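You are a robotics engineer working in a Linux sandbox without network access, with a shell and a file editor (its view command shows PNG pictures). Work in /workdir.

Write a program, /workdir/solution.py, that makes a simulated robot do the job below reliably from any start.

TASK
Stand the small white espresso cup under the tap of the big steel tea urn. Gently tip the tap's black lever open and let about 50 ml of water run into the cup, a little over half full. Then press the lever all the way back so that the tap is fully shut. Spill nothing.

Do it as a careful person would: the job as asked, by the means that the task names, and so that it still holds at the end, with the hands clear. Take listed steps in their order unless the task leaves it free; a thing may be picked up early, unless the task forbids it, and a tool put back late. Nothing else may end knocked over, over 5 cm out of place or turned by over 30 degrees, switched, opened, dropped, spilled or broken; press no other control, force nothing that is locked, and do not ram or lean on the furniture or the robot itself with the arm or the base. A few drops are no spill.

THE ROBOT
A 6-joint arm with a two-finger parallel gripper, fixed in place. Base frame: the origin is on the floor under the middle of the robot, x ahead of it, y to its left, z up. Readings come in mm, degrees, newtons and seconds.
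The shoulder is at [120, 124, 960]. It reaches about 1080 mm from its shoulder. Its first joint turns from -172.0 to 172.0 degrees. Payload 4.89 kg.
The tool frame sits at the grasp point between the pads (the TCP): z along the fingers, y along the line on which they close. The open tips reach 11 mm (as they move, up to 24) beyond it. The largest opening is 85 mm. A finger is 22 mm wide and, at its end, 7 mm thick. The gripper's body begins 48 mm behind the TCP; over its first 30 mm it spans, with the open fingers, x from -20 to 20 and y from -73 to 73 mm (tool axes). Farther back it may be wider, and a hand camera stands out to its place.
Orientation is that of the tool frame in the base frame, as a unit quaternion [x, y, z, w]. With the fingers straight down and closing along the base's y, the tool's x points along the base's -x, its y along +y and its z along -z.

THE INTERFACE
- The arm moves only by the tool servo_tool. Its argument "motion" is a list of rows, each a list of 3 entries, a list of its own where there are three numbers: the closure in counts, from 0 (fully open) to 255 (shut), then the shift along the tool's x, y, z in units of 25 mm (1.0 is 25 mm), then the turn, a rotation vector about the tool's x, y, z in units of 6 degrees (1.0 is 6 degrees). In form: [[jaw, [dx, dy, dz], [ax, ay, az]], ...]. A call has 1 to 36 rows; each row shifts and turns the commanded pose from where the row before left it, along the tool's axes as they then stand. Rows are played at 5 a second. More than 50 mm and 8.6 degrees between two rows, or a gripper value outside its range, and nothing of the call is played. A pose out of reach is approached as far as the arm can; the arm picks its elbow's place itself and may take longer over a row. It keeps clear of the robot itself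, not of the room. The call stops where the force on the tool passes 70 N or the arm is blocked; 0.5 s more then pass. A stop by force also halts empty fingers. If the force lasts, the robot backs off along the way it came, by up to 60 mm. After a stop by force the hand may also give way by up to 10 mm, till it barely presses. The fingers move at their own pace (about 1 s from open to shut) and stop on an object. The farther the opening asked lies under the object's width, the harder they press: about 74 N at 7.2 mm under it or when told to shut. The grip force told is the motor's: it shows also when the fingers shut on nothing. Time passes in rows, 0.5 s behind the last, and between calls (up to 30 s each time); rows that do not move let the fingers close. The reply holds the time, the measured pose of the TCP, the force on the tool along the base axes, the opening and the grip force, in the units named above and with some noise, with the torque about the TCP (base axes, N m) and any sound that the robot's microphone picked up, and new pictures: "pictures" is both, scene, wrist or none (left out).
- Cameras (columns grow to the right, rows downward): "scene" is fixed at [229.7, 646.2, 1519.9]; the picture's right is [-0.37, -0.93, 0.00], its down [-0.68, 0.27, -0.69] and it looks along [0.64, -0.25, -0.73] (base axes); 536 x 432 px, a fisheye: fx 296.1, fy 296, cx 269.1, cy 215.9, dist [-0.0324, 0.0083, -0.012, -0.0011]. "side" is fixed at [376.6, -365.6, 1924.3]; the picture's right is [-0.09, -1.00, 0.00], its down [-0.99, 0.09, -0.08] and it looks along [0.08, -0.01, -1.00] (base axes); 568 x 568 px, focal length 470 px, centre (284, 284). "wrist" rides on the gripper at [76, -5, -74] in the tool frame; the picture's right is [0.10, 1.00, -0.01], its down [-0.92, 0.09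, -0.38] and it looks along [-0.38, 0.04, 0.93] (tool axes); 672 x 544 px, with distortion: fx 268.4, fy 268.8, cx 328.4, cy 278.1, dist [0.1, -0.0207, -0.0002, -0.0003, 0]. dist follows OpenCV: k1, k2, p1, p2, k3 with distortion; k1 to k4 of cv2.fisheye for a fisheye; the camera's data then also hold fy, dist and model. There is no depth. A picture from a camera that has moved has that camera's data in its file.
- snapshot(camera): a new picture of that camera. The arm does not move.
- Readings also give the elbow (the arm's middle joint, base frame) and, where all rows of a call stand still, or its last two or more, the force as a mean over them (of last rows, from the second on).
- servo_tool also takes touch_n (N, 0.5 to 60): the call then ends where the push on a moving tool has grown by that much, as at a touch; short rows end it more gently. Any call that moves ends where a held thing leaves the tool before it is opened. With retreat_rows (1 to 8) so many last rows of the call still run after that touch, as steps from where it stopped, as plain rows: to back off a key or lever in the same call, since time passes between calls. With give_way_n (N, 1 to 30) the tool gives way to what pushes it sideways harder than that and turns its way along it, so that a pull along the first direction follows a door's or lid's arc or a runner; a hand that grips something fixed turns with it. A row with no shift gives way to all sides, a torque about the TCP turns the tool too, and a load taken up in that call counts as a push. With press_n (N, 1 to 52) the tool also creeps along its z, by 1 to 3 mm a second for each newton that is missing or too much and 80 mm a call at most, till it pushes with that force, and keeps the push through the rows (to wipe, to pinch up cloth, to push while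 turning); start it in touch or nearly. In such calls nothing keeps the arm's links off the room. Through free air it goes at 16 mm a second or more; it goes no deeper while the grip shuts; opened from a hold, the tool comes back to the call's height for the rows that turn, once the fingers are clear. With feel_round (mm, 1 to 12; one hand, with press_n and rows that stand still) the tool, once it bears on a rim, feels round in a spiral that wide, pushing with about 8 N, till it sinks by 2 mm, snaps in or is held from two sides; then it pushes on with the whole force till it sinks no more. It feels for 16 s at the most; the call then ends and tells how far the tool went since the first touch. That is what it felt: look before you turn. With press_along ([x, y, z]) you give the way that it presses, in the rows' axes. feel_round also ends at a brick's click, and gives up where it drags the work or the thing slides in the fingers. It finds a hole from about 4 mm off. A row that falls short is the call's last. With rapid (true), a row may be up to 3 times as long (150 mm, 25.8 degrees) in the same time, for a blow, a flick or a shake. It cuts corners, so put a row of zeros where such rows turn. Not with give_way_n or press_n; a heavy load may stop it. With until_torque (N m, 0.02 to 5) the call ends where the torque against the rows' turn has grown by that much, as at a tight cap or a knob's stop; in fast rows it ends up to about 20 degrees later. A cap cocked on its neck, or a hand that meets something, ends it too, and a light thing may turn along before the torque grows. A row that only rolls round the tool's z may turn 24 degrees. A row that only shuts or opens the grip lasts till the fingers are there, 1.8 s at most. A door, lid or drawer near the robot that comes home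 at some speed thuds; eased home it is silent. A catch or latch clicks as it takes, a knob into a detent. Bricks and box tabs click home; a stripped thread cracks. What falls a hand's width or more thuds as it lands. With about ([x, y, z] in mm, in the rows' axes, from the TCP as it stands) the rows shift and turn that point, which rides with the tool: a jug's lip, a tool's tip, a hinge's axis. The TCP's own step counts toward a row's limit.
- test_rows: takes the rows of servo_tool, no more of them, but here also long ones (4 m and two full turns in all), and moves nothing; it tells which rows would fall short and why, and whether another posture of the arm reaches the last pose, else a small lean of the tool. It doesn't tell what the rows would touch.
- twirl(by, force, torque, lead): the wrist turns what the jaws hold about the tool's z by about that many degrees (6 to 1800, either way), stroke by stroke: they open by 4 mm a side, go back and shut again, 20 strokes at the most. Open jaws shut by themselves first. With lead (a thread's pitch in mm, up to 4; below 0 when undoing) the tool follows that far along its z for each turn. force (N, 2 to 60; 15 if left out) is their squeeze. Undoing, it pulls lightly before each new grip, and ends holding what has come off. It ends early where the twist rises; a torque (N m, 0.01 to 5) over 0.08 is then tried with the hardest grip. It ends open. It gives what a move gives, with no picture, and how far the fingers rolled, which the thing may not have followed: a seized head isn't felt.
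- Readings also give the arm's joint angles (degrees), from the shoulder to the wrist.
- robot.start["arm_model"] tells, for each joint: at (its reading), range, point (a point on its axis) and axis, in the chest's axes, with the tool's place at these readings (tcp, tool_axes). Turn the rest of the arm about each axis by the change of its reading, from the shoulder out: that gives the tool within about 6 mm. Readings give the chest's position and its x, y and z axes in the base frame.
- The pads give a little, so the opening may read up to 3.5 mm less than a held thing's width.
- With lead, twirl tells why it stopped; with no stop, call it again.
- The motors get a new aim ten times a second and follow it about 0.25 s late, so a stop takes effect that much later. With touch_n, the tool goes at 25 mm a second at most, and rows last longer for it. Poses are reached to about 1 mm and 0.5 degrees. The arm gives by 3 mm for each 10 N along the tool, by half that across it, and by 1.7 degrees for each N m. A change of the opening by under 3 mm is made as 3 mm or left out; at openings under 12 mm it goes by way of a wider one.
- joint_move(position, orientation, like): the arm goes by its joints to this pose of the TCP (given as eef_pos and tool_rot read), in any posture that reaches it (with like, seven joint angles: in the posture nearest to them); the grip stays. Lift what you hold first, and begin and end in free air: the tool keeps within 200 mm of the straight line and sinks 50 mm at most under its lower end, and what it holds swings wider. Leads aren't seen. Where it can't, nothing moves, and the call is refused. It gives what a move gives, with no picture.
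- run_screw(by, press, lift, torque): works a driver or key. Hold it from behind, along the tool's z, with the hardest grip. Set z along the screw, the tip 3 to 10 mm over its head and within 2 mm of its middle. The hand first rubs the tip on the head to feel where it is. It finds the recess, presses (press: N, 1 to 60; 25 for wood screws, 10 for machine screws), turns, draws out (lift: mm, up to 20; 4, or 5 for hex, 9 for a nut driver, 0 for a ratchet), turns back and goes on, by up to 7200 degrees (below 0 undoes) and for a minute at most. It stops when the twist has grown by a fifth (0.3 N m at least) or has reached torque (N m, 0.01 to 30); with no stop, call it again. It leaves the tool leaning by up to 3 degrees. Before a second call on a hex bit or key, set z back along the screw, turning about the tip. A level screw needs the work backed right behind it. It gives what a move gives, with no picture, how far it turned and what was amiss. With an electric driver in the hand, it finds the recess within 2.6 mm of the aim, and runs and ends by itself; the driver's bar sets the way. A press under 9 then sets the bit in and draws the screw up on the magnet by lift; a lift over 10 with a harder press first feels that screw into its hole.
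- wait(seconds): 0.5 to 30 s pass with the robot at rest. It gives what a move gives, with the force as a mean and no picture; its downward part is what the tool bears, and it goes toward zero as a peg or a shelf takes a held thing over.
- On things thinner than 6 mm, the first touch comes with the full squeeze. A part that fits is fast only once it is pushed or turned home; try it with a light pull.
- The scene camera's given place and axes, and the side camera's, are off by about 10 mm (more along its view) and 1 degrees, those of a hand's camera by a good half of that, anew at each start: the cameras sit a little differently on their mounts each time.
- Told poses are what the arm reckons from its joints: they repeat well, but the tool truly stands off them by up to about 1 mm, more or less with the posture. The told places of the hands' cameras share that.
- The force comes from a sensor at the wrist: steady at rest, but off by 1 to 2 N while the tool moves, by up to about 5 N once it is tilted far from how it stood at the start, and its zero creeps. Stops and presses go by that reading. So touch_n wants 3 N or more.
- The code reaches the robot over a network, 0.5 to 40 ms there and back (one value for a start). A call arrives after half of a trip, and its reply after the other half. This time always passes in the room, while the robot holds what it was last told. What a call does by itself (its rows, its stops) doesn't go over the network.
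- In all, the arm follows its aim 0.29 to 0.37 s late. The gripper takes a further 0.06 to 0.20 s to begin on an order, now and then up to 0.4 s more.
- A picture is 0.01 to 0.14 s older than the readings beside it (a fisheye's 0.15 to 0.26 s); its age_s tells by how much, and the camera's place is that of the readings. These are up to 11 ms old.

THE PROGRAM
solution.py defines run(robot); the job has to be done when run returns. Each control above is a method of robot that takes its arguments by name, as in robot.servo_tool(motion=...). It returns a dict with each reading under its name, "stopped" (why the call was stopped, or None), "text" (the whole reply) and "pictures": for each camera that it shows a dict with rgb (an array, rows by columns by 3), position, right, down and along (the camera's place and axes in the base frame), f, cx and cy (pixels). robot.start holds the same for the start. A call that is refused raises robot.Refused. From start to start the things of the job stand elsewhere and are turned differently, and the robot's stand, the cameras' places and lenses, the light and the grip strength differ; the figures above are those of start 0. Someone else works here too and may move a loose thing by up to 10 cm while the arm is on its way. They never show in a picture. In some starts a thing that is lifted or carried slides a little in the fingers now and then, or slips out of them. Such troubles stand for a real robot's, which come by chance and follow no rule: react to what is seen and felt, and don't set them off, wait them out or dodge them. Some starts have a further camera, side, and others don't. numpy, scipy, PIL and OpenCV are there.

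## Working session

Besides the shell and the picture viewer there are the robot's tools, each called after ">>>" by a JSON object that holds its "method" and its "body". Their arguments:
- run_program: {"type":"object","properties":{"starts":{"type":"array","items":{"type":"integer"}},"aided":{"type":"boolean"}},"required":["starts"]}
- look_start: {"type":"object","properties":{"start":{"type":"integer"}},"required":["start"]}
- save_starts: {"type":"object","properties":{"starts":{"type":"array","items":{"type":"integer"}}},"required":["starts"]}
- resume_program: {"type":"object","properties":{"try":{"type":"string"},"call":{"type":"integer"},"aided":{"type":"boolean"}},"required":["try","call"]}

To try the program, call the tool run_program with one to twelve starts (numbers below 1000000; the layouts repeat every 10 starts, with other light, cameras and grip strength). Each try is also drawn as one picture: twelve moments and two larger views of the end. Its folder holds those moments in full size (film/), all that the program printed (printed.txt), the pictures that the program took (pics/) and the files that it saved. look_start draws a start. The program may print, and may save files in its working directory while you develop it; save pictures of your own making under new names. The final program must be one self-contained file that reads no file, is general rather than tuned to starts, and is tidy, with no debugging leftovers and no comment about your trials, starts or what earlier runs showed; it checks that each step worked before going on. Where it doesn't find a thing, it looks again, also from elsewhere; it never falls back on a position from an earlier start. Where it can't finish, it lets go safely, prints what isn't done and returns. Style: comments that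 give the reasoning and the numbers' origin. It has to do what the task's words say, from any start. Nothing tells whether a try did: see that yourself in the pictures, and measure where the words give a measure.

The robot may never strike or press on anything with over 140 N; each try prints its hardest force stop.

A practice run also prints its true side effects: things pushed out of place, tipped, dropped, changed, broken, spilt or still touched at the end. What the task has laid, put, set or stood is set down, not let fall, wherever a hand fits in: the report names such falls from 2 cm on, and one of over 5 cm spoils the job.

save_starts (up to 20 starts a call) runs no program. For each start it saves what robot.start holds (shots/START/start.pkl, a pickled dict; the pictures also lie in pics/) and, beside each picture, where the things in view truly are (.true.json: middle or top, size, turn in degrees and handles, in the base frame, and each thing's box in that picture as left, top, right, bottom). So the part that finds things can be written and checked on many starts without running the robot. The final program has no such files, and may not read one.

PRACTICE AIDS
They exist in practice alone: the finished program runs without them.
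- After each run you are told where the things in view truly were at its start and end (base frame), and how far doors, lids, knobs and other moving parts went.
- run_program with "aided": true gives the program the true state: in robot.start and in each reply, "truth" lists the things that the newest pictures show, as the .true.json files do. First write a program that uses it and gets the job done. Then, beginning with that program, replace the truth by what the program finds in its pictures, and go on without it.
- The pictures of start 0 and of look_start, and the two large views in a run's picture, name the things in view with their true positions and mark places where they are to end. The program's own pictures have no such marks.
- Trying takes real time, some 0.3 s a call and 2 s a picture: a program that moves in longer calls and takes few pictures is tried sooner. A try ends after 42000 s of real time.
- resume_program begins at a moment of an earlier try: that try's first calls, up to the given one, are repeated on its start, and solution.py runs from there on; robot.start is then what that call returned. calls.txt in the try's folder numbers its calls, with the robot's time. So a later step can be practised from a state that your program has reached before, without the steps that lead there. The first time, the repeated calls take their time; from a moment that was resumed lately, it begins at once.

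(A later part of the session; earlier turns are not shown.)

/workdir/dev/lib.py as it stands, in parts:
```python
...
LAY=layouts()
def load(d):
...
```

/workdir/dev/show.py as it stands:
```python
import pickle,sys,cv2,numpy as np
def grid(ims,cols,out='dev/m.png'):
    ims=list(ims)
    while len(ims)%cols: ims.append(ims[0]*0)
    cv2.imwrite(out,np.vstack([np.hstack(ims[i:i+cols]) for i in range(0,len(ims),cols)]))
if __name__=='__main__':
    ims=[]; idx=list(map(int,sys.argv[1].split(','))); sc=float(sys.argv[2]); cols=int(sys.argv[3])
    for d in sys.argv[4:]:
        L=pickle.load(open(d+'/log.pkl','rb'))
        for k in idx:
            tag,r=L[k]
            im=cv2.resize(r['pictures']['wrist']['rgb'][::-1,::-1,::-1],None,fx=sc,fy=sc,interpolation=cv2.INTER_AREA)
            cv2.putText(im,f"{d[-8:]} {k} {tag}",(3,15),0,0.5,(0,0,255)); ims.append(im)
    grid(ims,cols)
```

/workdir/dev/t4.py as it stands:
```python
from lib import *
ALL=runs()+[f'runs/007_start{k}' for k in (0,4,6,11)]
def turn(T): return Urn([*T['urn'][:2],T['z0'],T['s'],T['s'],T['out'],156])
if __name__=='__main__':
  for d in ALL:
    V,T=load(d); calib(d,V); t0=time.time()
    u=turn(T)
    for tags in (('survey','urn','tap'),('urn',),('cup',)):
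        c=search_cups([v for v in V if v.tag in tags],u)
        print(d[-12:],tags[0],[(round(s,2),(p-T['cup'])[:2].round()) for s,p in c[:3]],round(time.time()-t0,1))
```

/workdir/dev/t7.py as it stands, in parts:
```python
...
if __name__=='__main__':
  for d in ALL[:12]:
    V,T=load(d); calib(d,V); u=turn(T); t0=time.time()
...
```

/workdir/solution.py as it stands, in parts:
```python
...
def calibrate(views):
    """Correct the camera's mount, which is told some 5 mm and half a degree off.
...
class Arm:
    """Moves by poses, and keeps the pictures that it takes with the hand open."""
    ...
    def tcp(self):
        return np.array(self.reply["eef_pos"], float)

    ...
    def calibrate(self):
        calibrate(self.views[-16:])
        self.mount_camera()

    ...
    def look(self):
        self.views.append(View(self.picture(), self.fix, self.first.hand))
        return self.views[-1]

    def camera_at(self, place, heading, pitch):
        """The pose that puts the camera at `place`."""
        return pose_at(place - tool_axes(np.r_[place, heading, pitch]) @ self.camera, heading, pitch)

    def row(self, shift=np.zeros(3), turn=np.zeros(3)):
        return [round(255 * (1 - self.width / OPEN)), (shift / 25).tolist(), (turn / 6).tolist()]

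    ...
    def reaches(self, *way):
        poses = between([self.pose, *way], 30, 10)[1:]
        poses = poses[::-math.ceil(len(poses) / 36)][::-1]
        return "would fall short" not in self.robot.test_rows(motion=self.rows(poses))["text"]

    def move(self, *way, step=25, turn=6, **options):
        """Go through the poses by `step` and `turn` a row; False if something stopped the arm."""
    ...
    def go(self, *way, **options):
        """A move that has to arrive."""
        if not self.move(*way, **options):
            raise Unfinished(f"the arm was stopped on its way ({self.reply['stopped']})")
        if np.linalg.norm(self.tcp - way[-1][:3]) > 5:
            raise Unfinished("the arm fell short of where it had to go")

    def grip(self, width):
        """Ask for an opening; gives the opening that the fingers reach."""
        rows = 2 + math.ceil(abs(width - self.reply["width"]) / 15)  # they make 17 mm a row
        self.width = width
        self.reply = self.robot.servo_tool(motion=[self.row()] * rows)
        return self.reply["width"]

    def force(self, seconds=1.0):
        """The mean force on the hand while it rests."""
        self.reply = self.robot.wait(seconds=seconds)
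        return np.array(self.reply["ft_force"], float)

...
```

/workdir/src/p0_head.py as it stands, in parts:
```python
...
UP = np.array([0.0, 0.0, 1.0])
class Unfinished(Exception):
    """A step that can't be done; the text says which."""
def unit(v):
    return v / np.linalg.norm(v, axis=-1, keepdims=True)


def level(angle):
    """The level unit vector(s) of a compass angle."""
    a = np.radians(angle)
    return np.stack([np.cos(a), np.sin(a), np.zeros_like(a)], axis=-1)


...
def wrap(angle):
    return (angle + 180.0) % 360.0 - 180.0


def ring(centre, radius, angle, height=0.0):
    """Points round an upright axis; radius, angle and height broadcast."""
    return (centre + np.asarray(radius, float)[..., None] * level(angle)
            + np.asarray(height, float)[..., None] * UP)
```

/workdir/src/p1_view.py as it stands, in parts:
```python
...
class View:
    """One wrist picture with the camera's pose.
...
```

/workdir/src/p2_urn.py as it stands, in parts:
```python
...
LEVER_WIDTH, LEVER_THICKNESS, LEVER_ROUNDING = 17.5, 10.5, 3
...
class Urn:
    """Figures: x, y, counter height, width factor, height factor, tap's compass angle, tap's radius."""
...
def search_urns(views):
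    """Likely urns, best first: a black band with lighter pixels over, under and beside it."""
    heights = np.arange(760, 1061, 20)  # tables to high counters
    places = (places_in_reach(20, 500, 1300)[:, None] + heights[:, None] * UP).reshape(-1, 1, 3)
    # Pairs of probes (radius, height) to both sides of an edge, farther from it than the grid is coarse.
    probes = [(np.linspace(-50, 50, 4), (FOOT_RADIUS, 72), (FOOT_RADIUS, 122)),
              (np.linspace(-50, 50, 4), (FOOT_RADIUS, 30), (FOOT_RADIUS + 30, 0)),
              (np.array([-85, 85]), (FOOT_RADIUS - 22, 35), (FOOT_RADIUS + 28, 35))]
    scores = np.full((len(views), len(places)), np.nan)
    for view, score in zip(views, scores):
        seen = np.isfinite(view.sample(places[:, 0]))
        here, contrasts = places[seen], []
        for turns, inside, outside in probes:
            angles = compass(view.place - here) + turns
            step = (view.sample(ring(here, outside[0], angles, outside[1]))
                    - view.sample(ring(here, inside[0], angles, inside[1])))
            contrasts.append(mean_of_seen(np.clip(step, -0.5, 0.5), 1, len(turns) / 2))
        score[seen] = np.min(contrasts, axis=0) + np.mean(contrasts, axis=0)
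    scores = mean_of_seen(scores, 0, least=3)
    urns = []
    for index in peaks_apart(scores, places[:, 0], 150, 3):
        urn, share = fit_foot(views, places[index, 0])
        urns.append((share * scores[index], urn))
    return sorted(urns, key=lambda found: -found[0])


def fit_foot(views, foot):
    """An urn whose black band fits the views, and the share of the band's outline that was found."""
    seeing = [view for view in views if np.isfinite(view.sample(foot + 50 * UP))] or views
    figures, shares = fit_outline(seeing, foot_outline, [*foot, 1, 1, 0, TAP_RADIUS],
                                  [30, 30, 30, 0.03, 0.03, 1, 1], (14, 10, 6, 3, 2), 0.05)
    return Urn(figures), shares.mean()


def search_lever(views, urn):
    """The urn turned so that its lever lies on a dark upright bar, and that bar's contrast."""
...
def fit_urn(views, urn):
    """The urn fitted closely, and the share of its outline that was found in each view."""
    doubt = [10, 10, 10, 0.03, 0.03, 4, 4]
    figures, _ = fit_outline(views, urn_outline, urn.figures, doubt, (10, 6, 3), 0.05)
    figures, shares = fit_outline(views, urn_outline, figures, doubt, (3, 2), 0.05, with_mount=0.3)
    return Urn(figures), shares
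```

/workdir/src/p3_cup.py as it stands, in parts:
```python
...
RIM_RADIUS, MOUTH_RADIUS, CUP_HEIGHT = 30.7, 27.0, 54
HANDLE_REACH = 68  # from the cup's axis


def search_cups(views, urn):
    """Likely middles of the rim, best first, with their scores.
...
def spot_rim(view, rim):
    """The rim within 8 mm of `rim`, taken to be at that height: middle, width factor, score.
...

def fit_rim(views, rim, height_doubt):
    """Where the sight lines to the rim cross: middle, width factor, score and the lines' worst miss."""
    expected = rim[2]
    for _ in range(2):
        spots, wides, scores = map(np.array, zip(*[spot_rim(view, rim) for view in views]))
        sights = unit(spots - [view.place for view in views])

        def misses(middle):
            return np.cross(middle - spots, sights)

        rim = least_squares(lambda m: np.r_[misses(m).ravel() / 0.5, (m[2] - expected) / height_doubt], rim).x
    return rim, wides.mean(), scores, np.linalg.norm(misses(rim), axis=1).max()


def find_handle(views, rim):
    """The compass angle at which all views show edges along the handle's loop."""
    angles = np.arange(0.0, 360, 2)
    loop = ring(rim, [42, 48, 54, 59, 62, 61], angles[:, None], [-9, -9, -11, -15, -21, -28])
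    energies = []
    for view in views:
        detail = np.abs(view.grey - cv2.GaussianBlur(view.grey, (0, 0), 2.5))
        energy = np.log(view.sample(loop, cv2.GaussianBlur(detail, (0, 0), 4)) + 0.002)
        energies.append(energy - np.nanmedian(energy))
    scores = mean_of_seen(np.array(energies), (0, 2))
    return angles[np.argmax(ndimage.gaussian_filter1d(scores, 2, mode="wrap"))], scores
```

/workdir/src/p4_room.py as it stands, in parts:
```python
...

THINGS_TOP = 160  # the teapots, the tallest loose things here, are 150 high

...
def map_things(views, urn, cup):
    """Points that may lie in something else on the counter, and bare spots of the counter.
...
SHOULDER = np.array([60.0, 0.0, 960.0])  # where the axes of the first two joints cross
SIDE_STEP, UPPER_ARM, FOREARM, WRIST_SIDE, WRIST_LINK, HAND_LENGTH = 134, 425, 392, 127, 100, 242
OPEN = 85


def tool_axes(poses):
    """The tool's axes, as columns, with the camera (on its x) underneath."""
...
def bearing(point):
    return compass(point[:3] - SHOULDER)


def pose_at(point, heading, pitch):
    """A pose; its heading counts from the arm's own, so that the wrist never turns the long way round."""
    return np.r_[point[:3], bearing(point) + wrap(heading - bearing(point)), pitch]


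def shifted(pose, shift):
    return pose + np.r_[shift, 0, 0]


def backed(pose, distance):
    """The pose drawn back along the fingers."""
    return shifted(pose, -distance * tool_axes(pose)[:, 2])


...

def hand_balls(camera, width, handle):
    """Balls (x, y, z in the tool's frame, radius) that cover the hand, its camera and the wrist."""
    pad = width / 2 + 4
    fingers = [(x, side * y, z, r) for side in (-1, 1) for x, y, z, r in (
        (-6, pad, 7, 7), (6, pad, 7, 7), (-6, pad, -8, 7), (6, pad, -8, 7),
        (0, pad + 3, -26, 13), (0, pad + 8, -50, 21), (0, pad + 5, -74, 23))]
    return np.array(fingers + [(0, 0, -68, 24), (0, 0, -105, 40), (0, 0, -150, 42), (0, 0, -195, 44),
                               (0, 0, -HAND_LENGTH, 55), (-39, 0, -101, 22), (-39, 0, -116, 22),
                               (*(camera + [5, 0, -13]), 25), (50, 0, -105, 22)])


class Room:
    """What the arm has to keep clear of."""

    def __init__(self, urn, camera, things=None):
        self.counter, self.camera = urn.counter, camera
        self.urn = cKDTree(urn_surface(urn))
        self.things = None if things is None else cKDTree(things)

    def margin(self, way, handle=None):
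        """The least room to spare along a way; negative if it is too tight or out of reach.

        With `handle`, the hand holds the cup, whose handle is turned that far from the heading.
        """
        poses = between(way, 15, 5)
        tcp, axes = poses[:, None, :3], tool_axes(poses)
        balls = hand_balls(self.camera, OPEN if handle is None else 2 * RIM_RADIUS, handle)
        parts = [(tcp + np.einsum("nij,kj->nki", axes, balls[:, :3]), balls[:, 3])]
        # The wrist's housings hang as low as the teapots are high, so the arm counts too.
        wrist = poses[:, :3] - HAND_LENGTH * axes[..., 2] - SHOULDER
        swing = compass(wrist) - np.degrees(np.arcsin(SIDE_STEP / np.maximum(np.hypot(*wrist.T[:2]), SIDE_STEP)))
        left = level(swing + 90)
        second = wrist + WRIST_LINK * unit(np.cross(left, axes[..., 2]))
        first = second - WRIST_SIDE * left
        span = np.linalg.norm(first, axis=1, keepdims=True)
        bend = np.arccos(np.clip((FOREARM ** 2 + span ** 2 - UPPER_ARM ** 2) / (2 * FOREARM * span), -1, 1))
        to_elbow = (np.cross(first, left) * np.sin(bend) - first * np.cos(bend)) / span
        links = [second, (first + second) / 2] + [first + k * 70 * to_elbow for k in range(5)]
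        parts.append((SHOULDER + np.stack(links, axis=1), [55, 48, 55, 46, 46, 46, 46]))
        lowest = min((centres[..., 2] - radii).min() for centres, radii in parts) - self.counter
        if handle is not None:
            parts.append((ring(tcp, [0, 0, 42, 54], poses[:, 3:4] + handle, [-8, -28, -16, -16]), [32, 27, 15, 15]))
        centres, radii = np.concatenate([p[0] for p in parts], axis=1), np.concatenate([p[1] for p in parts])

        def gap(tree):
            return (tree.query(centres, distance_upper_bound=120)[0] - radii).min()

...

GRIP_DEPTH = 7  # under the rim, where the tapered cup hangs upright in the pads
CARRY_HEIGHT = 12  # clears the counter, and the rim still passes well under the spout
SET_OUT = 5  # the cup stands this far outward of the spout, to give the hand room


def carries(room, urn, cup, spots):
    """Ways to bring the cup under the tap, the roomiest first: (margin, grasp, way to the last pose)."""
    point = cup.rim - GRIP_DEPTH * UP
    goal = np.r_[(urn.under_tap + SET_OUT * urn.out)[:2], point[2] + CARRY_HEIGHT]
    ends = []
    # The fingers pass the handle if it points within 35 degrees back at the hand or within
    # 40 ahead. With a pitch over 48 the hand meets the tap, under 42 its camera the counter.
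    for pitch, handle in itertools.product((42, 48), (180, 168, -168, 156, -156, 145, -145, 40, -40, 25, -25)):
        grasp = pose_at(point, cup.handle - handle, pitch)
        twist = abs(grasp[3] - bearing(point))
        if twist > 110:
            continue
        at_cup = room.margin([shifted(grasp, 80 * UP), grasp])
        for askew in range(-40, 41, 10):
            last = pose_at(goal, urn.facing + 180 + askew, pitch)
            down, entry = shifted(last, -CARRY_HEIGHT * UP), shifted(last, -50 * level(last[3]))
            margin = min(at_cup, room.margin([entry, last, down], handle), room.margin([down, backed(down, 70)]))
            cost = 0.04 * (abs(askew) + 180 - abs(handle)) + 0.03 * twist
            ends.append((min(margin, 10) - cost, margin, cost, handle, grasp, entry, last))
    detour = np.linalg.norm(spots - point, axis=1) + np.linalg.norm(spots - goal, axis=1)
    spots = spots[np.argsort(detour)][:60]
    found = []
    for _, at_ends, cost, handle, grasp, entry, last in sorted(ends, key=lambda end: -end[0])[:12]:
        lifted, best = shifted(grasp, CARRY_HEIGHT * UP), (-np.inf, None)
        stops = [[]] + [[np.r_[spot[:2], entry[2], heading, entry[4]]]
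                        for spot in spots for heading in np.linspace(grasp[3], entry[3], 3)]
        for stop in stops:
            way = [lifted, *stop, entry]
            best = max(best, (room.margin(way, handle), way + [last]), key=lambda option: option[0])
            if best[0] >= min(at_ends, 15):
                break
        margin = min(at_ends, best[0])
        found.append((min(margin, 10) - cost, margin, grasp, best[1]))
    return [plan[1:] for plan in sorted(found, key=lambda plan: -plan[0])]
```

>>> {"method": "run_program", "body": {"starts": [102], "aided": true}}

```text
start 102: the program ran to its end; ended at 107 s after 78 calls; force stops 0; side effects: none; picture: runs/010_start102/film.png
truly, at the start (base frame, mm): espresso cup middle [642.0, -544.0, 901.0], turned -51.0 degrees
truly, at the end (base frame, mm): espresso cup middle [642.0, -544.0, 901.0], turned -51.0 degrees; tea urn heat dial middle [518.0, -743.0, 924.0], turned to 180.0 degrees (shut 180.0, open 0.0); tea urn tap lever middle [473.0, -683.0, 1044.0], turned to -0.0 degrees (shut 0.0, open 60.0); tea urn middle [440.0, -806.0, 1066.0], turned 165.0 degrees; saucer middle [762.0, -872.0, 938.0], turned 54.0 degrees; saucer middle [762.0, -872.0, 927.0], turned 54.0 degrees; saucer middle [762.0, -872.0, 916.0], turned 54.0 degrees; saucer middle [762.0, -872.0, 906.0], turned 54.0 degrees; saucer middle [762.0, -872.0, 895.0], turned 54.0 degrees; saucer middle [762.0, -872.0, 884.0], turned 54.0 degrees; tea top drawer middle [729.0, -549.0, 675.0], slid to 0.0 (shut 0.0, open 392.0); urn lid middle [433.0, -831.0, 1273.0], turned 165.0 degrees; teapot middle [107.0, -550.0, 932.0], turned 159.0 degrees; teapot lid middle [104.0, -549.0, 1001.0],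 turned 159.0 degrees
truly, parts that move: tea urn tap lever turns from 0 (shut) to 60 (open) degrees: 0 at the start, 0 to 0 on the way, -0 at the end; tea urn heat dial turns from 180 (shut) to 0 (open) degrees: 180 at the start, 180 to 180 on the way, 180 at the end; tea top drawer slides from 0 (shut) to 392 (open) mm: 0 at the start, 0 to 0 on the way, 0 at the end
would fall short: row 1 (row 1: joint 3 at its end (1 is at the shoulder); short by 630.0 mm and 0.0 degrees; no clear posture reaches the last pose from here)
350 [[True, True, True, True], [False, True, True, True]]
380 [[True, True, True, True], [False, True, True, True]]
410 [[True, True, True, True], [True, True, True, True]]
440 [[True, True, True, True], [True, True, True, True]]
48 54 False stopped in row 8: the force on the tool changed by as much as was asked; the commanded pose now lies on the row's line, as far along as the tool got -10.7 [ 1.3  1.2 -0.7] [-0.18, 0.09, -0.13] 26.0
48 66 False stopped in row 7: the force on the tool changed by as much as was asked; the commanded pose now lies on the row's line, as far along as the tool got -10.7 [ 1.1  1.2 -2.3] [-0.23, 0.08, -0.11] 40.7
55 54 False stopped in row 36: the force on the tool changed by as much as was asked; the commanded pose now lies on the row's line, as far along as the tool got 2.0 [ 1.2  0.  -1.5] [-0.07, 0.1, -0.11] 53.5
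55 66 False stopped in row 35: the force on the tool changed by as much as was asked; the commanded pose now lies on the row's line, as far along as the tool got 1.7 [ 0.9  0.8 -1.4] [-0.12, 0.06, -0.1] 65.6
60 54 False stopped in row 28: the force on the tool changed by as much as was asked; the commanded pose now lies on the row's line, as far along as the tool got 10.9 [ 0.5  0.  -1.6] [-0.06, 0.02, -0.05] 76.5
60 66 False stopped in row 29: the force on the tool changed by as much as was asked; the commanded pose now lies on the row's line, as far along as the tool got 10.5 [ 0.9  1.  -1.5] [-0.16, 0.08, -0.07] 87.3
66 54 False stopped in row 21: the force on the tool changed by as much as was asked; the commanded pose now lies on the row's line, as far along as the tool got 21.3 [ 0.6  0.  -2.1] [-0.05, 0.06, -0.05] 96.5
66 66 False stopped in row 22: the force on the tool changed by as much as was asked; the commanded pose now lies on the row's line, as far along as the tool got 20.4 [ 1.1 -0.1 -1. ] [-0.01, 0.1, -0.08] 105.7
t: 107.1
eef_pos: [486.2, -634.3, 940.0]
tool_rot: [0.778, 0.594, -0.16, 0.127]
ft_force: [0.5, -0.4, -0.8]
torque: [0.02, 0.0, -0.05]
width: 85.1
gripper_force: 0.1
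joint angles: [-61.2, 35.2, 0.0, 81.5, 134.3, 106.0, 41.6]
elbow: [184.0, -211.1, 1307.0]
joints allow a turn about the tool's z of: [130.0, -210.0]
chest position: [0.1, 0.0, 960.1]
chest axes: [[1.0, 0.0, 0.0], [0.0, 1.0, 0.0], [0.0, 0.0, 1.0]]
```

```bash
cd /workdir && python - <<'EOF'
s=open('src/p4_room.py').read()
s=s.replace("THINGS_TOP = 160  # the teapots, the tallest loose things here, are 150 high","THINGS_TOP = 150  # the height of the teapots, the tallest loose things here")
s=s.replace("def hand_balls(camera, width, handle):","def hand_balls(camera, width):").replace("2 * RIM_RADIUS, handle)","2 * RIM_RADIUS)")
a=s.index("    return np.array(fingers + ["); b=s.index("class Room")
s=s[:a]+'''    body = [(0, 0, -68, 24), (0, 0, -105, 40), (0, 0, -150, 42), (0, 0, -195, 44), (0, 0, -HAND_LENGTH, 55)]
    plug = [(-48, y, -92, 8) for y in (-16, 0, 16)] + [(-36, 0, -112, 24)]  # its edge is what meets the lever
    return np.array(fingers + body + plug + [(*(camera + [5, 0, -13]), 25), (50, 0, -105, 22)])


'''+s[b:]
s=s.replace("""        links = [second, (first + second) / 2] + [first + k * 70 * to_elbow for k in range(5)]
        parts.append((SHOULDER + np.stack(links, axis=1), [55, 48, 55, 46, 46, 46, 46]))""",
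"""        links = ([second + 0.2 * (second - wrist)] + [second - k * 49 * left for k in range(4)]
                 + [first + k * 50 * to_elbow for k in range(7)])
        parts.append((SHOULDER + np.stack(links, axis=1), [43] * len(links)))""")
a=s.index("GRIP_DEPTH = 7")
s=s[:a]+'''CARRY_HEIGHT = 12  # clears the counter, and the rim still passes well under the spout
GRIP_BACK = 6  # the TCP stays this far short of the cup's axis; the pads still cover it


def carries(room, urn, cup, spots):
    """Ways to bring the cup under the tap, the roomiest first: (margin, grasp, way to the last pose).

    The pads take the cup at its rim, where it is widest, so it hangs upright.
    """
    ends = []
    # A steeper hand lifts the wrist over the teapots but comes nearer to the lever, so the
    # cup then stands farther out; the stream still meets its flat bottom. The fingers pass
    # the handle if it points within 35 degrees back at the hand, or within 40 ahead.
    for (pitch, set_out), handle in itertools.product(((46, 3), (52, 5), (57, 9)),
                                                      (180, 168, -168, 156, -156, 145, -145, 40, -40, 25, -25)):
        heading = cup.handle - handle
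        grasp = pose_at(cup.rim - GRIP_BACK * level(heading), heading, pitch)
        twist = abs(grasp[3] - bearing(grasp))
        if twist > 115:
            continue
        at_cup = room.margin([shifted(grasp, HOVER * UP), grasp])
        goal = np.r_[(urn.under_tap + set_out * urn.out)[:2], grasp[2] + CARRY_HEIGHT]
        for askew in range(-50, 51, 10):
            heading = urn.facing + 180 + askew
            last = pose_at(goal - GRIP_BACK * level(heading), heading, pitch)
            down, entry = shifted(last, -CARRY_HEIGHT * UP), shifted(last, -50 * level(heading))
            margin = min(at_cup, room.margin([entry, last, down], handle), room.margin([down, backed(down, 70)]))
            cost = 0.04 * (abs(askew) + 180 - abs(handle)) + (twist / 50) ** 2 + set_out / 10
            ends.append((min(margin, ROOMY) - cost, margin, cost, handle, grasp, entry, last))
    detour = np.linalg.norm(spots - cup.rim, axis=1) + np.linalg.norm(spots - urn.under_tap, axis=1)
    spots = spots[np.argsort(detour)][:60]
    found = []
    for _, at_ends, cost, handle, grasp, entry, last in sorted(ends, key=lambda end: -end[0])[:12]:
        lifted, best = shifted(grasp, CARRY_HEIGHT * UP), (-np.inf, None)
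        stops = [[]] + [[np.r_[spot[:2], entry[2], heading, entry[4]]]
                        for spot in spots for heading in np.linspace(grasp[3], entry[3], 3)]
        for stop in stops:
            way = [lifted, *stop, entry]
            best = max(best, (room.margin(way, handle), way + [last]), key=lambda option: option[0])
            if best[0] >= min(at_ends, ROOMY):
                break
        margin = min(at_ends, best[0])
        found.append((min(margin, ROOMY) - cost, margin, grasp, best[1]))
    return [plan[1:] for plan in sorted(found, key=lambda plan: -plan[0])]
'''
s=s.replace("OPEN = 85\n","OPEN = 85\nROOMY = 12  # a margin beyond which more room is worth nothing\nHOVER = 80  # from this high over the grasp the camera sees the whole rim\n")
open('src/p4_room.py','w').write(s)
s=open('dev/t7.py').read().replace("ALL[:12]","ALL")
open('dev/t7.py','w').write(s)
EOF
timeout 400 python -u dev/t7.py
```

```text
runs/008_start1 46370 104 0.7 4.5 handle -145.0 twist 56 askew -50 52.0 3
runs/008_start2 53893 115 0.7 6.5 handle -40.0 twist 32 askew -10 52.0 3
runs/008_start3 41796 112 1.4 9.4 handle 145.0 twist -65 askew -20 46.0 3
runs/008_start5 51765 123 0.9 9.4 handle 40.0 twist -32 askew 30 46.0 3
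runs/008_start7 49118 112 1.4 7.6 handle -180.0 twist -49 askew 0 46.0 3
runs/008_start8 57117 114 0.7 6.1 handle -180.0 twist -11 askew -40 52.0 3
runs/008_start9 46882 108 4.9 6.1 handle 145.0 twist -55 askew 40 52.0 4
runs/008_start13 39799 110 1.4 9.4 handle 145.0 twist -65 askew -20 46.0 3
runs/008_start14 64715 122 1.4 8.7 handle 145.0 twist -62 askew -20 46.0 3
runs/008_start15 52039 109 1.0 9.4 handle 40.0 twist -32 askew 30 46.0 3
runs/008_start16 43163 98 1.3 7.6 handle 145.0 twist -74 askew 0 46.0 3
runs/008_start20 45145 106 0.7 6.6 handle 168.0 twist -44 askew -30 46.0 3
runs/007_start0 43547 118 0.7 6.6 handle 168.0 twist -44 askew -30 46.0 3
runs/007_start4 65814 128 1.6 8.6 handle 145.0 twist -62 askew -10 46.0 3
runs/007_start6 51892 100 1.6 7.6 handle 145.0 twist -74 askew 0 46.0 3
runs/007_start11 46925 103 0.8 1.0 handle -145.0 twist 56 askew -30 57.0 3
```

```bash
cd /workdir && python - <<'EOF'
s=open('src/p4_room.py').read()
s=s.replace("""        at_cup = room.margin([shifted(grasp, HOVER * UP), grasp])
""","""        # Straight down onto the cup, or aslant if the tap is over it.
        at_cup, approach = max(((min(room.margin(way), ROOMY), way) for way in (
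            [shifted(grasp, HOVER * UP - slant * level(heading)), grasp] for slant in (0, 60))), key=first_of)
""")
s=s.replace("margin, cost, handle, grasp, entry, last))","margin, cost, handle, approach, entry, last))")
s=s.replace("for _, at_ends, cost, handle, grasp, entry, last in sorted(ends, key=lambda end: -end[0])[:12]:\n        lifted, best = shifted(grasp, CARRY_HEIGHT * UP), (-np.inf, None)",
"for _, at_ends, cost, handle, approach, entry, last in sorted(ends, key=first_of, reverse=True)[:12]:\n        lifted, best = shifted(approach[-1], CARRY_HEIGHT * UP), (-np.inf, None)")
s=s.replace("np.linspace(grasp[3], entry[3], 3)","np.linspace(lifted[3], entry[3], 3)").replace("key=lambda option: option[0]","key=first_of")
s=s.replace("margin, grasp, best[1]))","margin, approach, best[1]))").replace("sorted(found, key=lambda plan: -plan[0])","sorted(found, key=first_of, reverse=True)")
s=s.replace("(margin, grasp, way to the last pose)","(margin, way to the cup, way with it)")
open('src/p4_room.py','w').write(s)
s=open('src/p0_head.py').read()
s+='''

def first_of(entries):
    return entries[0]
'''
open('src/p0_head.py','w').write(s)
s=open('src/p2_urn.py').read().replace("sorted(urns, key=lambda found: -found[0])","sorted(urns, key=first_of, reverse=True)")
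open('src/p2_urn.py','w').write(s)
s=open('src/p3_cup.py').read()
a=s.index("def fit_rim"); b=s.index("def find_handle")
s=s[:a]+s[b:].replace('mode="wrap"))], scores','mode="wrap"))]')+'''

def measure_cup(views, rim):
    """The cup whose rim is near `rim` in all views, where their sight lines cross; or None."""
    expected = rim[2]
    for _ in range(2):
        spots, wides, scores = map(np.array, zip(*[spot_rim(view, rim) for view in views]))
        sights = unit(spots - [view.place for view in views])

        def misses(middle):
            return np.cross(middle - spots, sights)

        rim = least_squares(lambda m: np.r_[misses(m).ravel() / 0.5, (m[2] - expected) / 3], rim).x
    if scores.min() < CLEAR_RIM or np.abs(misses(rim)).max() > 2.5 or abs(rim[2] - expected) > 10:
        return None
    return SimpleNamespace(rim=rim, wide=wides.mean(), handle=find_handle(views, rim))
'''
s=s.replace("HANDLE_REACH = 68  # from the cup's axis\n","CLEAR_RIM = 0.7  # spot_rim gives a rim 1.3 to 2.4, and anything else about 0\n")
open('src/p3_cup.py','w').write(s)
EOF
cat > src/p7_job.py <<'EOF'


# ---------------------------------------------------------------- the job

UNDER_TAP = 14  # farther off the cup's axis, the stream would miss its flat bottom
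LEVER_PITCH = 62  # the wrist clears the urn, and the camera looks into the cup
LEVER_HOLD = 38  # the fingers work this high over the lever's pivot


class Job:
    def __init__(self, robot):
        self.arm = Arm(robot)
        self.urn = self.cup = self.things = None

    @property
    def room(self):
        return Room(self.urn, self.arm.camera, self.things)

    def travel(self, goal):
        """Go there with the empty hand: straight, else over the top, else nearer to the robot."""
        room, start = self.room, self.arm.pose
        high = [shifted(pose, max(0, self.urn.counter + 270 - pose[2]) * UP) for pose in (start, goal)]
        middle = np.mean(high, axis=0)
        drawn_in = shifted(middle, -150 * level(bearing(middle)))
        needed = min(room.margin([start]) - 2, room.margin([goal]) - 2, ROOMY)
        for way in ([goal], [*high, goal], [high[0], drawn_in, high[1], goal], [drawn_in, high[1], goal]):
            if room.margin([start, *way]) >= needed and self.arm.reaches(*way):
                self.arm.go(*way)
                return True
        return False

    def look_from(self, poses):
        """Views from those poses that can be reached safely."""
        room = self.room
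        return [self.arm.look() for pose in poses if room.margin([pose]) > 0 and self.travel(pose)]

    def facing_pose(self, point, heading, distance, height, pitch, squint=0):
        """The camera `distance` before a point and `height` over it; the hand turns by `squint` less."""
        return self.arm.camera_at(point - distance * level(heading) + height * UP, heading - squint, pitch)

    # ---- finding things

    def survey(self, squint, pitch):
        """Pictures all round, from high up and close to the robot, where the air is free."""
        arm = self.arm
        start = arm.pose
        turn, radius = bearing(start), np.linalg.norm((start[:3] - SHOULDER)[:2])
        # Beyond 60 degrees the robot's head is over the arm, so it swings out before it rises.
        if abs(turn) > 60:
            arm.go(*[pose_at(ring(SHOULDER, radius, b, start[2] - SHOULDER[2]), *start[3:])
                     for b in np.linspace(turn, math.copysign(60, turn), 5)])
        for goal in np.linspace(-58, 58, 6)[::1 if turn < 0 else -1]:
            way = [pose_at(ring(SHOULDER, 430, b, 350), 1.2 * b + squint, pitch)
                   for b in np.linspace(bearing(arm.pose), goal, 3)[1:]]
            if arm.reaches(*way):
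                arm.go(*way)
                arm.look()
        arm.calibrate()

    def find_urn(self):
        for squint, pitch in ((0, 70), (-25, 62), (25, 62)):
            self.survey(squint, pitch)
            for score, self.urn in search_urns(self.arm.views):
                if score > 0.25 and self.inspect_urn():
                    return
        self.urn = None
        raise Unfinished("the urn's tap wasn't found")

    def inspect_urn(self):
        """Look closer at what may be the urn, then at its tap; True if foot, lever and spout fit."""
        arm, ahead = self.arm, bearing(self.urn.foot)
        views = self.look_from([self.facing_pose(self.urn.foot, ahead + turn, 470, 340, 65) for turn in (-20, 20)])
        arm.calibrate()
        urn, share = fit_foot(arm.views, self.urn.foot)
        if share < 0.55:
            return False
        self.urn = search_lever(arm.views, urn)[0]
        for spread in (30, 40, 20):
            # The hand keeps to the robot's side of the urn, away from the wall and the machines.
            guess = self.urn.facing
            middle = ahead + np.clip(wrap(guess + 180 - ahead), -35, 35)
            close = self.look_from([self.facing_pose(self.urn.pivot, middle + turn, 200, height, pitch, 0.3 * turn)
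                                    for turn, height, pitch in ((spread, 110, 60), (0, 80, 45), (-spread, 110, 60))])
            views += close
            arm.calibrate()
            urn, contrast = search_lever(views, fit_foot(arm.views, self.urn.foot)[0])
            self.urn, shares = fit_urn(views, urn)
            if (len(close) > 1 and contrast > 0.25 and shares[-len(close):].mean() > 0.7
                    and abs(wrap(self.urn.facing - guess)) < 15):
                return True
        return False

    def close_ups(self, rim):
        """Views of a rim from three sides, as near and as far apart as the room allows."""
        room = self.room
        for distance, spread, turn in itertools.product((130, 190, 240), (45, 30), (0, 20, -20, 40, -40, 60, -60)):
            poses = [self.facing_pose(rim, bearing(rim) + turn + side, distance, 195, 72, 0.4 * side)
                     for side in (-spread, 0, spread)]
            if room.margin(poses) > ROOMY:
                return self.look_from(poses)
        return []

    def find_cup(self):
        """Measure the cup anew; the search begins where it was last."""
        urn, wide_views = self.urn, self.arm.views
        for sweep in range(3):
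            if sweep:
                wide_views = self.look_from([
                    pose_at(ring(SHOULDER, 350 + 110 * sweep, b, urn.counter + 330 - SHOULDER[2]), b, 80)
                    for b in bearing(urn.foot) + np.array([-20, 0, 20, 40]) - 10 * sweep])
            if sweep or self.cup is None:
                guesses = [rim for score, rim in search_cups(wide_views, urn) if score > 0.4]
            else:
                guesses = [self.cup.rim]
            for rim in guesses:
                for _ in range(2):  # once more if it stood elsewhere or moved between the pictures
                    views = self.close_ups(rim)
                    score, rim = search_cups(views, urn)[0] if len(views) > 1 else (0, None)
                    if score < 0.4:
                        break
                    cup = measure_cup(views, rim)
                    if cup:
                        self.cup = cup
                        return views
        raise Unfinished("no upright espresso cup was found")

    # ---- the cup

    def cup_is_under_tap(self):
        return np.linalg.norm((self.cup.rim - self.urn.under_tap)[:2]) < UNDER_TAP

    def cup_has_stayed(self, view):
        spot, _, score = spot_rim(view, self.cup.rim)
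        return score > CLEAR_RIM and np.linalg.norm(np.cross(spot - self.cup.rim, unit(spot - view.place))) < 3.5

    def stand_cup(self):
        """Bring the cup under the tap; if it is moved or slips, it is looked for and taken again."""
        for _ in range(8):
            views = self.find_cup()
            if self.cup_is_under_tap():
                return views
            self.carry_cup()
        raise Unfinished("the cup didn't come to stand under the tap")

    def carry_cup(self):
        arm, cup = self.arm, self.cup
        self.things, spots = map_things(arm.views, self.urn, cup)
        for margin, approach, way in carries(self.room, self.urn, cup, spots):
            # The map makes things a little too big, and the moves below stop at a touch.
            if margin > -6 and arm.reaches(*approach, *way) and self.travel(approach[0]):
                break
        else:
            raise Unfinished("there is no clear way to bring the cup under the tap")
        if not self.cup_has_stayed(arm.look()):
            return
        if arm.move(approach[1], step=5, touch_n=5) and self.grip_cup():
            self.held_at = arm.tcp[2]
            arm.move(*way, step=10, turn=3, touch_n=10)
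            cup.rim = np.r_[(arm.tcp + GRIP_BACK * level(arm.pose[3]))[:2], cup.rim[2]]
        self.let_go()

    def grip_cup(self):
        width = 2 * RIM_RADIUS * self.cup.wide
        for under in (5, 8):  # 5 mm under its width gives some 30 N
            reached = self.arm.grip(width - under)
            if self.arm.reply["gripper_force"] > 15:
                return abs(reached - width) < 4.5
        return False

    def let_go(self):
        """Set down the cup if it is held, open the hand and draw it away."""
        arm = self.arm
        if self.held_at is not None and arm.reply["gripper_force"] > 5:
            arm.move(shifted(arm.pose, (self.held_at - 4 - arm.tcp[2]) * UP), step=1.5, touch_n=4)
        self.held_at = None
        arm.grip(OPEN)
        room, pose = self.room, arm.pose
        away = max(backed(pose, 70), shifted(pose, HOVER * UP), key=lambda end: room.margin([(pose + end) / 2, end]))
        arm.move(away, step=5, touch_n=10)

    # ---- the lever

    def grip_lever(self):
        """Take the lever by its sides; False if the cup has gone meanwhile."""
        arm, urn = self.arm, self.urn
        hold = backed(pose_at(urn.pivot + LEVER_HOLD * urn.tall * UP, urn.facing + 180, LEVER_PITCH), 14)
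        if not self.travel(backed(hold, 50)):
            raise Unfinished("the lever is out of reach")
        if not self.cup_has_stayed(arm.look()):
            return False
        arm.grip(40)
        arm.go(hold, step=5, touch_n=6)
        self.unloaded = arm.force()
        width = LEVER_WIDTH * urn.wide
        if abs(arm.grip(width - 4.5) - width) > 3 or arm.reply["gripper_force"] < 5:
            raise Unfinished("the fingers didn't get hold of the lever")
        # A millimetre to the side pushes the urn with 3 to 4 N, so the hand yields.
        across = level(urn.facing + 90)
        for _ in range(4):
            push = (arm.force() - self.unloaded) @ across
            if abs(push) < 1:
                break
            arm.go(shifted(arm.pose, np.clip(push / 4, -2, 2) * across))
        self.upright = arm.pose
        return True

    def lever_pose(self, angle):
        """The hand's pose with the lever tipped outward by `angle`."""
        turn = Rotation.from_rotvec(angle * level(self.urn.facing + 90), degrees=True)
        return np.r_[self.urn.pivot + turn.apply(self.upright[:3] - self.urn.pivot), self.upright[3:] - [0, angle]]
EOF
sed -i 's/        self.urn = self.cup = self.things = None/        self.urn = self.cup = self.things = self.held_at = None/' src/p7_job.py
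cat > dev/e6.py <<'EOF'

import pickle
def run(robot):
    np.set_printoptions(precision=1,suppress=True)
    j=Job(robot); a=j.arm; D={'pour':[]}
    def save():
        for v in a.views: v.colour=v.grey=None
        D.update(fix=a.fix,urn=j.urn.figures,cup=vars(j.cup) if j.cup else None,views=[vars(v) for v in a.views]); pickle.dump(D,open('d.pkl','wb'))
    try:
        j.find_urn(); print('urn',j.urn.pivot,j.urn.figures[2:],a.reply['t'])
        j.stand_cup(); print('cup',j.cup,a.reply['t'],len(a.views))
        print(j.grip_lever(),a.force()-j.unloaded,a.reply['width'],a.reply['gripper_force'])
        def pic(tag):
            a.reply=robot.servo_tool(motion=[a.row()],pictures='wrist'); D['pour'].append((tag,a.reply))
        pic('ref')
        t0=a.reply['t']; a.go(j.lever_pose(8),turn=2); print('open',t0,a.reply['t'],a.force(0.5)-j.unloaded)
        while a.reply['t']<t0+POUR: pic('pour')
        t1=a.reply['t']; a.go(j.lever_pose(-1),turn=4.6); print('shut',t1,a.reply['t'],a.force()-j.unloaded); D['t']=(t0,t1)
        pic('end'); a.grip(40); a.go(backed(a.pose,50)); a.grip(85); j.close_ups(j.cup.rim)
    finally: save()
POUR=13
EOF
cat src/p*.py dev/e6.py > solution.py; timeout 60 python -c "import solution"; wc -l solution.py
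```

```text
999 solution.py
```

>>> {"method": "run_program", "body": {"starts": [1,2,9,16], "aided": true}}

```text
start 1: the program ran to its end; ended at 157 s after 121 calls; force stops 0; side effects: none; picture: runs/011_start1/film.png
truly, at the start (base frame, mm): espresso cup middle [403.0, -411.0, 933.0], turned -138.0 degrees; teapot lid middle [141.0, -644.0, 1036.0], turned 160.0 degrees; teapot middle [144.0, -645.0, 965.0], turned 160.0 degrees; tea bag middle [-97.0, -621.0, 913.0]; tea bag middle [-188.0, -611.0, 913.0]; tea bag middle [-106.0, -702.0, 913.0]; tea box middle [-151.0, -696.0, 925.0], turned 174.0 degrees; tea bag middle [-197.0, -691.0, 913.0]; teapot lid middle [156.0, -842.0, 1036.0], turned -122.0 degrees
truly, at the end (base frame, mm): espresso cup middle [346.0, -714.0, 933.0], turned 150.0 degrees; tea urn tap lever middle [367.0, -729.0, 1081.0], turned to -0.0 degrees (shut 0.0, open 60.0); teapot lid middle [141.0, -644.0, 1036.0], turned 160.0 degrees; teapot lid middle [156.0, -842.0, 1036.0], turned -122.0 degrees; teapot middle [144.0, -645.0, 965.0], turned 160.0 degrees; teapot middle [158.0, -839.0, 965.0], turned -122.0 degrees; tea urn heat dial middle [444.0, -716.0, 957.0], turned to 180.0 degrees (shut 180.0, open 0.0); tea urn middle [464.0, -819.0, 1104.0], turned -133.0 degrees; urn lid middle [483.0, -837.0, 1318.0], turned -133.0 degrees; tea bag middle [-106.0, -702.0, 913.0]; tea bag middle [-97.0, -621.0, 913.0]; tea bag middle [-115.0, -782.0, 913.0]
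truly, parts that move: tea urn tap lever turns from 0 (shut) to 60 (open) degrees: 0 at the start, 0 to 7.9 on the way, -0 at the end; tea urn heat dial turns from 180 (shut) to 0 (open) degrees: 180 at the start, 180 to 180 on the way, 180 at the end
urn [ 367.3 -728.  1055.7] [905.    1.    1.  136.8 156.2] 37.6
cup namespace(rim=array([ 362.2, -722.6,  961.8]), wide=np.float64(1.0333333333333334), handle=np.float64(342.0)) 108.7 21
True [-0.2 -1.4 -0.1] 18.5 46.5
open 127.4 129.1 [3.2 1.9 0.3]
shut 140.7 142.0 [-2.1  0.8  0.2]

start 2: the program crashed; ended at 159 s after 151 calls; force stops 0; side effects: none; picture: runs/011_start2/film.png
truly, at the start (base frame, mm): espresso cup middle [642.0, -544.0, 901.0], turned -51.0 degrees; teapot lid middle [104.0, -549.0, 1001.0], turned 159.0 degrees; tea urn tap lever middle [473.0, -683.0, 1044.0], turned to 0.0 degrees (shut 0.0, open 60.0); teapot middle [107.0, -550.0, 932.0], turned 159.0 degrees
truly, at the end (base frame, mm): espresso cup middle [464.0, -682.0, 900.0], turned -168.0 degrees; teapot lid middle [13.0, -858.0, 1001.0], turned -159.0 degrees; teapot middle [16.0, -857.0, 932.0], turned -159.0 degrees; tea bag middle [-135.0, -757.0, 882.0]; teapot lid middle [104.0, -549.0, 1001.0], turned 159.0 degrees; tea bag middle [-127.0, -679.0, 882.0]; teapot middle [107.0, -550.0, 932.0], turned 159.0 degrees; tea box middle [-171.0, -674.0, 894.0], turned 174.0 degrees; tea bag middle [-119.0, -601.0, 882.0]; tea urn middle [440.0, -806.0, 1066.0], turned 165.0 degrees; urn lid middle [433.0, -831.0, 1273.0], turned 165.0 degrees
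truly, parts that move: tea urn tap lever turns from 0 (shut) to 60 (open) degrees: 0 at the start, 0 to 0 on the way, 0 at the end; tea urn heat dial turns from 180 (shut) to 0 (open) degrees: 180 at the start, 180 to 180 on the way, 180 at the end; half cup button slides from 0 (shut) to 4 (open) mm: -0 at the start, -0 to -0 on the way, -0 at the end; tea top drawer slides from 0 (shut) to 392 (open) mm: 0 at the start, 0 to 0 on the way, 0 at the end
urn [ 473.  -682.6 1018.9] [874.    1.    1.   74.7 156.5] 38.1
Traceback (most recent call last):
  File "solution.py", line 989, in run
    j.stand_cup(); print('cup',j.cup,a.reply['t'],len(a.views))
    ~~~~~~~~~~~^^
  File "solution.py", line 907, in stand_cup
    views = self.find_cup()
  File "solution.py", line 893, in find_cup
    raise Unfinished("no upright espresso cup was found")
<run_path>.Unfinished: no upright espresso cup was found

start 9: the program ran to its end; ended at 172 s after 121 calls; force stops 0; side effects: none; picture: runs/011_start9/film.png
truly, at the start (base frame, mm): espresso cup middle [290.0, -399.0, 924.0], turned 28.0 degrees; teapot lid middle [171.0, -556.0, 1025.0], turned -154.0 degrees; teapot middle [174.0, -554.0, 955.0], turned -154.0 degrees; tea bag middle [-109.0, -626.0, 904.0]; tea bag middle [-117.0, -705.0, 904.0]; tea urn tap lever middle [369.0, -714.0, 1069.0], turned to 0.0 degrees (shut 0.0, open 60.0); tea bag middle [-198.0, -616.0, 904.0]; teapot lid middle [123.0, -889.0, 1025.0], turned -179.0 degrees; tea box middle [-162.0, -700.0, 916.0], turned 174.0 degrees
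truly, at the end (base frame, mm): espresso cup middle [358.0, -695.0, 924.0], turned 122.0 degrees; tea urn tap lever middle [369.0, -713.0, 1069.0], turned to 0.0 degrees (shut 0.0, open 60.0); teapot lid middle [171.0, -556.0, 1025.0], turned -154.0 degrees; teapot middle [174.0, -554.0, 955.0], turned -154.0 degrees; tea urn heat dial middle [445.0, -716.0, 947.0], turned to 180.0 degrees (shut 180.0, open 0.0); teapot lid middle [123.0, -889.0, 1025.0], turned -179.0 degrees; tea urn middle [446.0, -819.0, 1092.0], turned -144.0 degrees; teapot middle [126.0, -889.0, 955.0], turned -179.0 degrees; urn lid middle [461.0, -840.0, 1303.0], turned -144.0 degrees; tea bag middle [-109.0, -626.0, 904.0]; tea bag middle [-117.0, -705.0, 904.0]
truly, parts that move: tea urn tap lever turns from 0 (shut) to 60 (open) degrees: 0 at the start, 0 to 7.6 on the way, 0 at the end; tea urn heat dial turns from 180 (shut) to 0 (open) degrees: 180 at the start, 180 to 180 on the way, 180 at the end
urn [ 370.4 -713.3 1044.7] [897.2   1.    1.  126.  156.3] 48.6
cup namespace(rim=array([ 369.4, -710.6,  952.2]), wide=np.float64(1.01), handle=np.float64(332.0)) 123.5 22
True [ 0.4  0.4 -0.2] 18.0 43.9
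open 142.6 144.2 [-3.1 -2.6 -1.7]
shut 155.6 156.8 [-2.2  3.1 -2.6]

start 16: the program crashed; ended at 223 s after 212 calls; force stops 0; side effects: none; picture: runs/011_start16/film.png
truly, at the start (base frame, mm): espresso cup middle [604.0, 32.0, 919.0], turned 73.0 degrees; tea urn tap lever middle [718.0, 64.0, 1064.0], turned to 0.0 degrees (shut 0.0, open 60.0); urn lid middle [819.0, -54.0, 1298.0], turned -139.0 degrees; teapot lid middle [539.0, -320.0, 1020.0], turned -7.0 degrees
truly, at the end (base frame, mm): espresso cup middle [605.0, 113.0, 918.0], turned 73.0 degrees; tea urn tap lever middle [718.0, 64.0, 1064.0], turned to 0.0 degrees (shut 0.0, open 60.0); tea urn heat dial middle [794.0, 68.0, 942.0], turned to 180.0 degrees (shut 180.0, open 0.0); tea urn middle [803.0, -35.0, 1087.0], turned -139.0 degrees; saucer middle [933.0, 241.0, 957.0], turned 80.0 degrees; saucer middle [933.0, 241.0, 946.0], turned 80.0 degrees; saucer middle [933.0, 241.0, 935.0], turned 80.0 degrees; saucer middle [933.0, 241.0, 924.0], turned 80.0 degrees; tea top drawer middle [547.0, 263.0, 689.0], slid to 0.0 (shut 0.0, open 400.0); urn lid middle [819.0, -54.0, 1298.0], turned -139.0 degrees; saucer middle [933.0, 241.0, 913.0], turned 80.0 degrees; saucer middle [933.0, 241.0, 902.0], turned 80.0 degrees; teapot lid middle [539.0, -320.0, 1020.0], turned -7.0 degrees; teapot middle [535.0, -320.0, 951.0], turned -7.0 degrees
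truly, parts that move: tea urn tap lever turns from 0 (shut) to 60 (open) degrees: 0 at the start, 0 to 0 on the way, 0 at the end; hot chocolate machine mains switch turns from 0 (shut) to 50 (open) degrees: -0 at the start, -0 to -0 on the way, -0 at the end; half cup button slides from 0 (shut) to 4 (open) mm: -0 at the start, -0 to -0 on the way, -0 at the end; hot chocolate button slides from 0 (shut) to 4 (open) mm: -0 at the start, -0 to -0 on the way, -0 at the end; tea urn heat dial turns from 180 (shut) to 0 (open) degrees: 180 at the start, 180 to 180 on the way, 180 at the end; tea top drawer slides from 0 (shut) to 400 (open) mm: 0 at the start, 0 to 0 on the way, 0 at the end
urn [ 716.3   64.6 1037.6] [889.2   1.    1.  130.7 156.6] 34.0
Traceback (most recent call last):
  File "solution.py", line 989, in run
    j.stand_cup(); print('cup',j.cup,a.reply['t'],len(a.views))
    ~~~~~~~~~~~^^
  File "solution.py", line 911, in stand_cup
    raise Unfinished("the cup didn't come to stand under the tap")
<run_path>.Unfinished: the cup didn't come to stand under the tap
```

```bash
cd /workdir && cat >> dev/lib.py <<'EOF'

def load2(d):
    D=pickle.load(open(d+'/d.pkl','rb')); V=[]
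    for w in D['views']:
        v=View.__new__(View); v.__dict__.update(w)
        v.colour=cv2.GaussianBlur(np.log(v.rgb.astype(np.float32)+12),(0,0),0.7); v.grey=v.colour.mean(axis=2); V.append(v)
    return D,V,Urn(D['urn']),LAY[int(d.split('start')[-1])%10]
def thumbs(V,idx,sc=0.5,cols=5):
    ims=[]
    for k in idx:
        im=cv2.resize(V[k].rgb[::-1,::-1,::-1],None,fx=sc,fy=sc,interpolation=cv2.INTER_AREA); cv2.putText(im,str(k),(3,15),0,.5,(0,0,255)); ims.append(im)
    return ims
EOF
cat > dev/t8.py <<'EOF'
from lib import *
D,V,u,T=load2('runs/011_start2'); print(len(V)); ims=thumbs(V,range(14,24))
for k in range(14,len(V)): print(k,V[k].place,[np.round(x,2) for x in spot_rim(V[k],np.array([482.6,-678,927.5]))])
print(search_cups(V[15:18],u)[:2])
D,V,u,T=load2('runs/011_start16'); print(len(V),D['cup']); ims+=thumbs(V,range(11,21))
for k in range(11,23): print(k,V[k].place,[np.round(x,2) for x in spot_rim(V[k],D['cup']['rim'])])
grid(ims,5)
EOF
timeout 100 python dev/t8.py | sed 's/array//g; s/np.float64//g'
```

```text
42
14 [ 521.68 -510.45 1004.3 ] [([ 474.6, -686. ,  927.5]), (0.88), (0.0)]
15 [ 516.94 -553.51 1123.14] [([ 474.6, -683.5,  927.5]), (0.88), (0.69)]
16 [ 448.18 -549.48 1121.85] [([ 474.6, -682. ,  927.5]), (0.89), (1.42)]
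17 [ 387.12 -579.09 1122.85] [([ 476.6, -682. ,  927.5]), (0.97), (1.18)]
18 [ 583.38 -588.72 1124.94] [([ 477.1, -684. ,  927.5]), (0.88), (0.54)]
19 [ 497.3  -537.29 1124.64] [([ 478.1, -686. ,  927.5]), (0.88), (0.94)]
20 [ 399.78 -561.21 1124.94] [([ 474.6, -681.5,  927.5]), (0.94), (1.29)]
21 [ 146.82 -362.52 1260.35] [([ 488.1, -686. ,  927.5]), (0.88), (0.0)]
22 [ 266.46 -310.72 1260.24] [([ 474.6, -686. ,  927.5]), (0.88), (0.19)]
23 [ 360.17 -220.48 1259.75] [([ 482.6, -684. ,  927.5]), (1.12), (0.06)]
24 [ 581.33 -528.11 1124.05] [([ 476.6, -684. ,  927.5]), (0.9), (0.4)]
25 [ 438.96 -498.87 1124.53] [([ 474.6, -683.5,  927.5]), (0.88), (0.75)]
26 [ 316.99 -580.21 1124.64] [([ 474.6, -681. ,  927.5]), (0.94), (0.94)]
27 [ 542.13 -567.53 1125.34] [([ 477.6, -683. ,  927.5]), (0.91), (0.63)]
28 [ 475.31 -550.44 1124.24] [([ 474.6, -682. ,  927.5]), (0.88), (1.33)]
29 [ 109.64 -442.81 1125.05] [([ 474.6, -686. ,  927.5]), (0.88), (0.0)]
30 [  92.84 -480.92 1259.75] [([ 474.6, -681.5,  927.5]), (0.92), (0.64)]
31 [ 253.99 -440.46 1260.25] [([ 474.6, -684. ,  927.5]), (0.93), (0.51)]
32 [ 393.33 -348.12 1261.24] [([ 474.6, -686. ,  927.5]), (0.88), (0.43)]
33 [ 588.57 -614.69 1125.93] [([ 477.6, -679.5,  927.5]), (0.98), (0.46)]
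34 [ 538.64 -566.25 1124.45] [([ 475.1, -686. ,  927.5]), (0.88), (0.65)]
35 [ 474.01 -551.43 1124.64] [([ 474.6, -682.5,  927.5]), (0.88), (1.4)]
36 [ 590.89 -585.84 1124.95] [([ 477.1, -681. ,  927.5]), (0.96), (0.45)]
37 [ 503.53 -537.01 1124.14] [([ 474.6, -683.5,  927.5]), (0.88), (0.75)]
38 [ 405.51 -562.21 1125.34] [([ 476.1, -682.5,  927.5]), (0.95), (1.28)]
39 [ 175.65 -734.65 1123.83] [([ 474.6, -686. ,  927.5]), (0.88), (0.0)]
40 [  82.76 -697.26 1124.94] [([ 474.6, -686. ,  927.5]), (0.88), (0.0)]
41 [  -9.81 -739.39 1124.44] [([ 474.6, -686. ,  927.5]), (0.88), (0.0)]
[((0.6219273221090038), ([ 478.03, -667.65,  928.03])), ((0.3664154460817098), ([ 163.03, -795.15,  928.03]))]
66 {'rim': ([600.54, 104.91, 947.44]), 'wide': (0.92), 'handle': (78.0)}
11 [ 498.85  103.41 1139.56] [([596.04, 108.41, 947.44]), (1.01), (0.02)]
12 [ 462.46    9.74 1139.75] [([607.04,  97.91, 947.44]), (1.03), (0.04)]
13 [ 502.06  -82.35 1139.46] [([598.04, 112.91, 947.44]), (1.06), (-0.02)]
14 [ 556.94  122.08 1032.66] [([602.54, 112.91, 947.44]), (0.88), (0.09)]
15 [ 501.26  103.78 1141.55] [([599.04, 104.41, 947.44]), (0.92), (1.36)]
16 [ 465.37   12.16 1142.27] [([603.04, 108.41, 947.44]), (1.01), (1.04)]
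17 [ 505.17  -80.62 1142.77] [([604.04, 111.41, 947.44]), (1.03), (0.79)]
18 [ 494.42  179.83 1139.97] [([600.04, 103.41, 947.44]), (0.97), (1.31)]
19 [ 474.3    80.01 1139.44] [([599.54, 103.41, 947.44]), (0.88), (1.15)]
20 [ 529.83   -3.31 1140.46] [([603.54, 106.91, 947.44]), (1.02), (1.13)]
21 [ 367.05 -211.58 1285.53] [([592.54,  96.91, 947.44]), (0.88), (0.0)]
22 [ 423.47  -92.91 1286.23] [([603.04, 108.91, 947.44]), (1.0), (0.88)]
```

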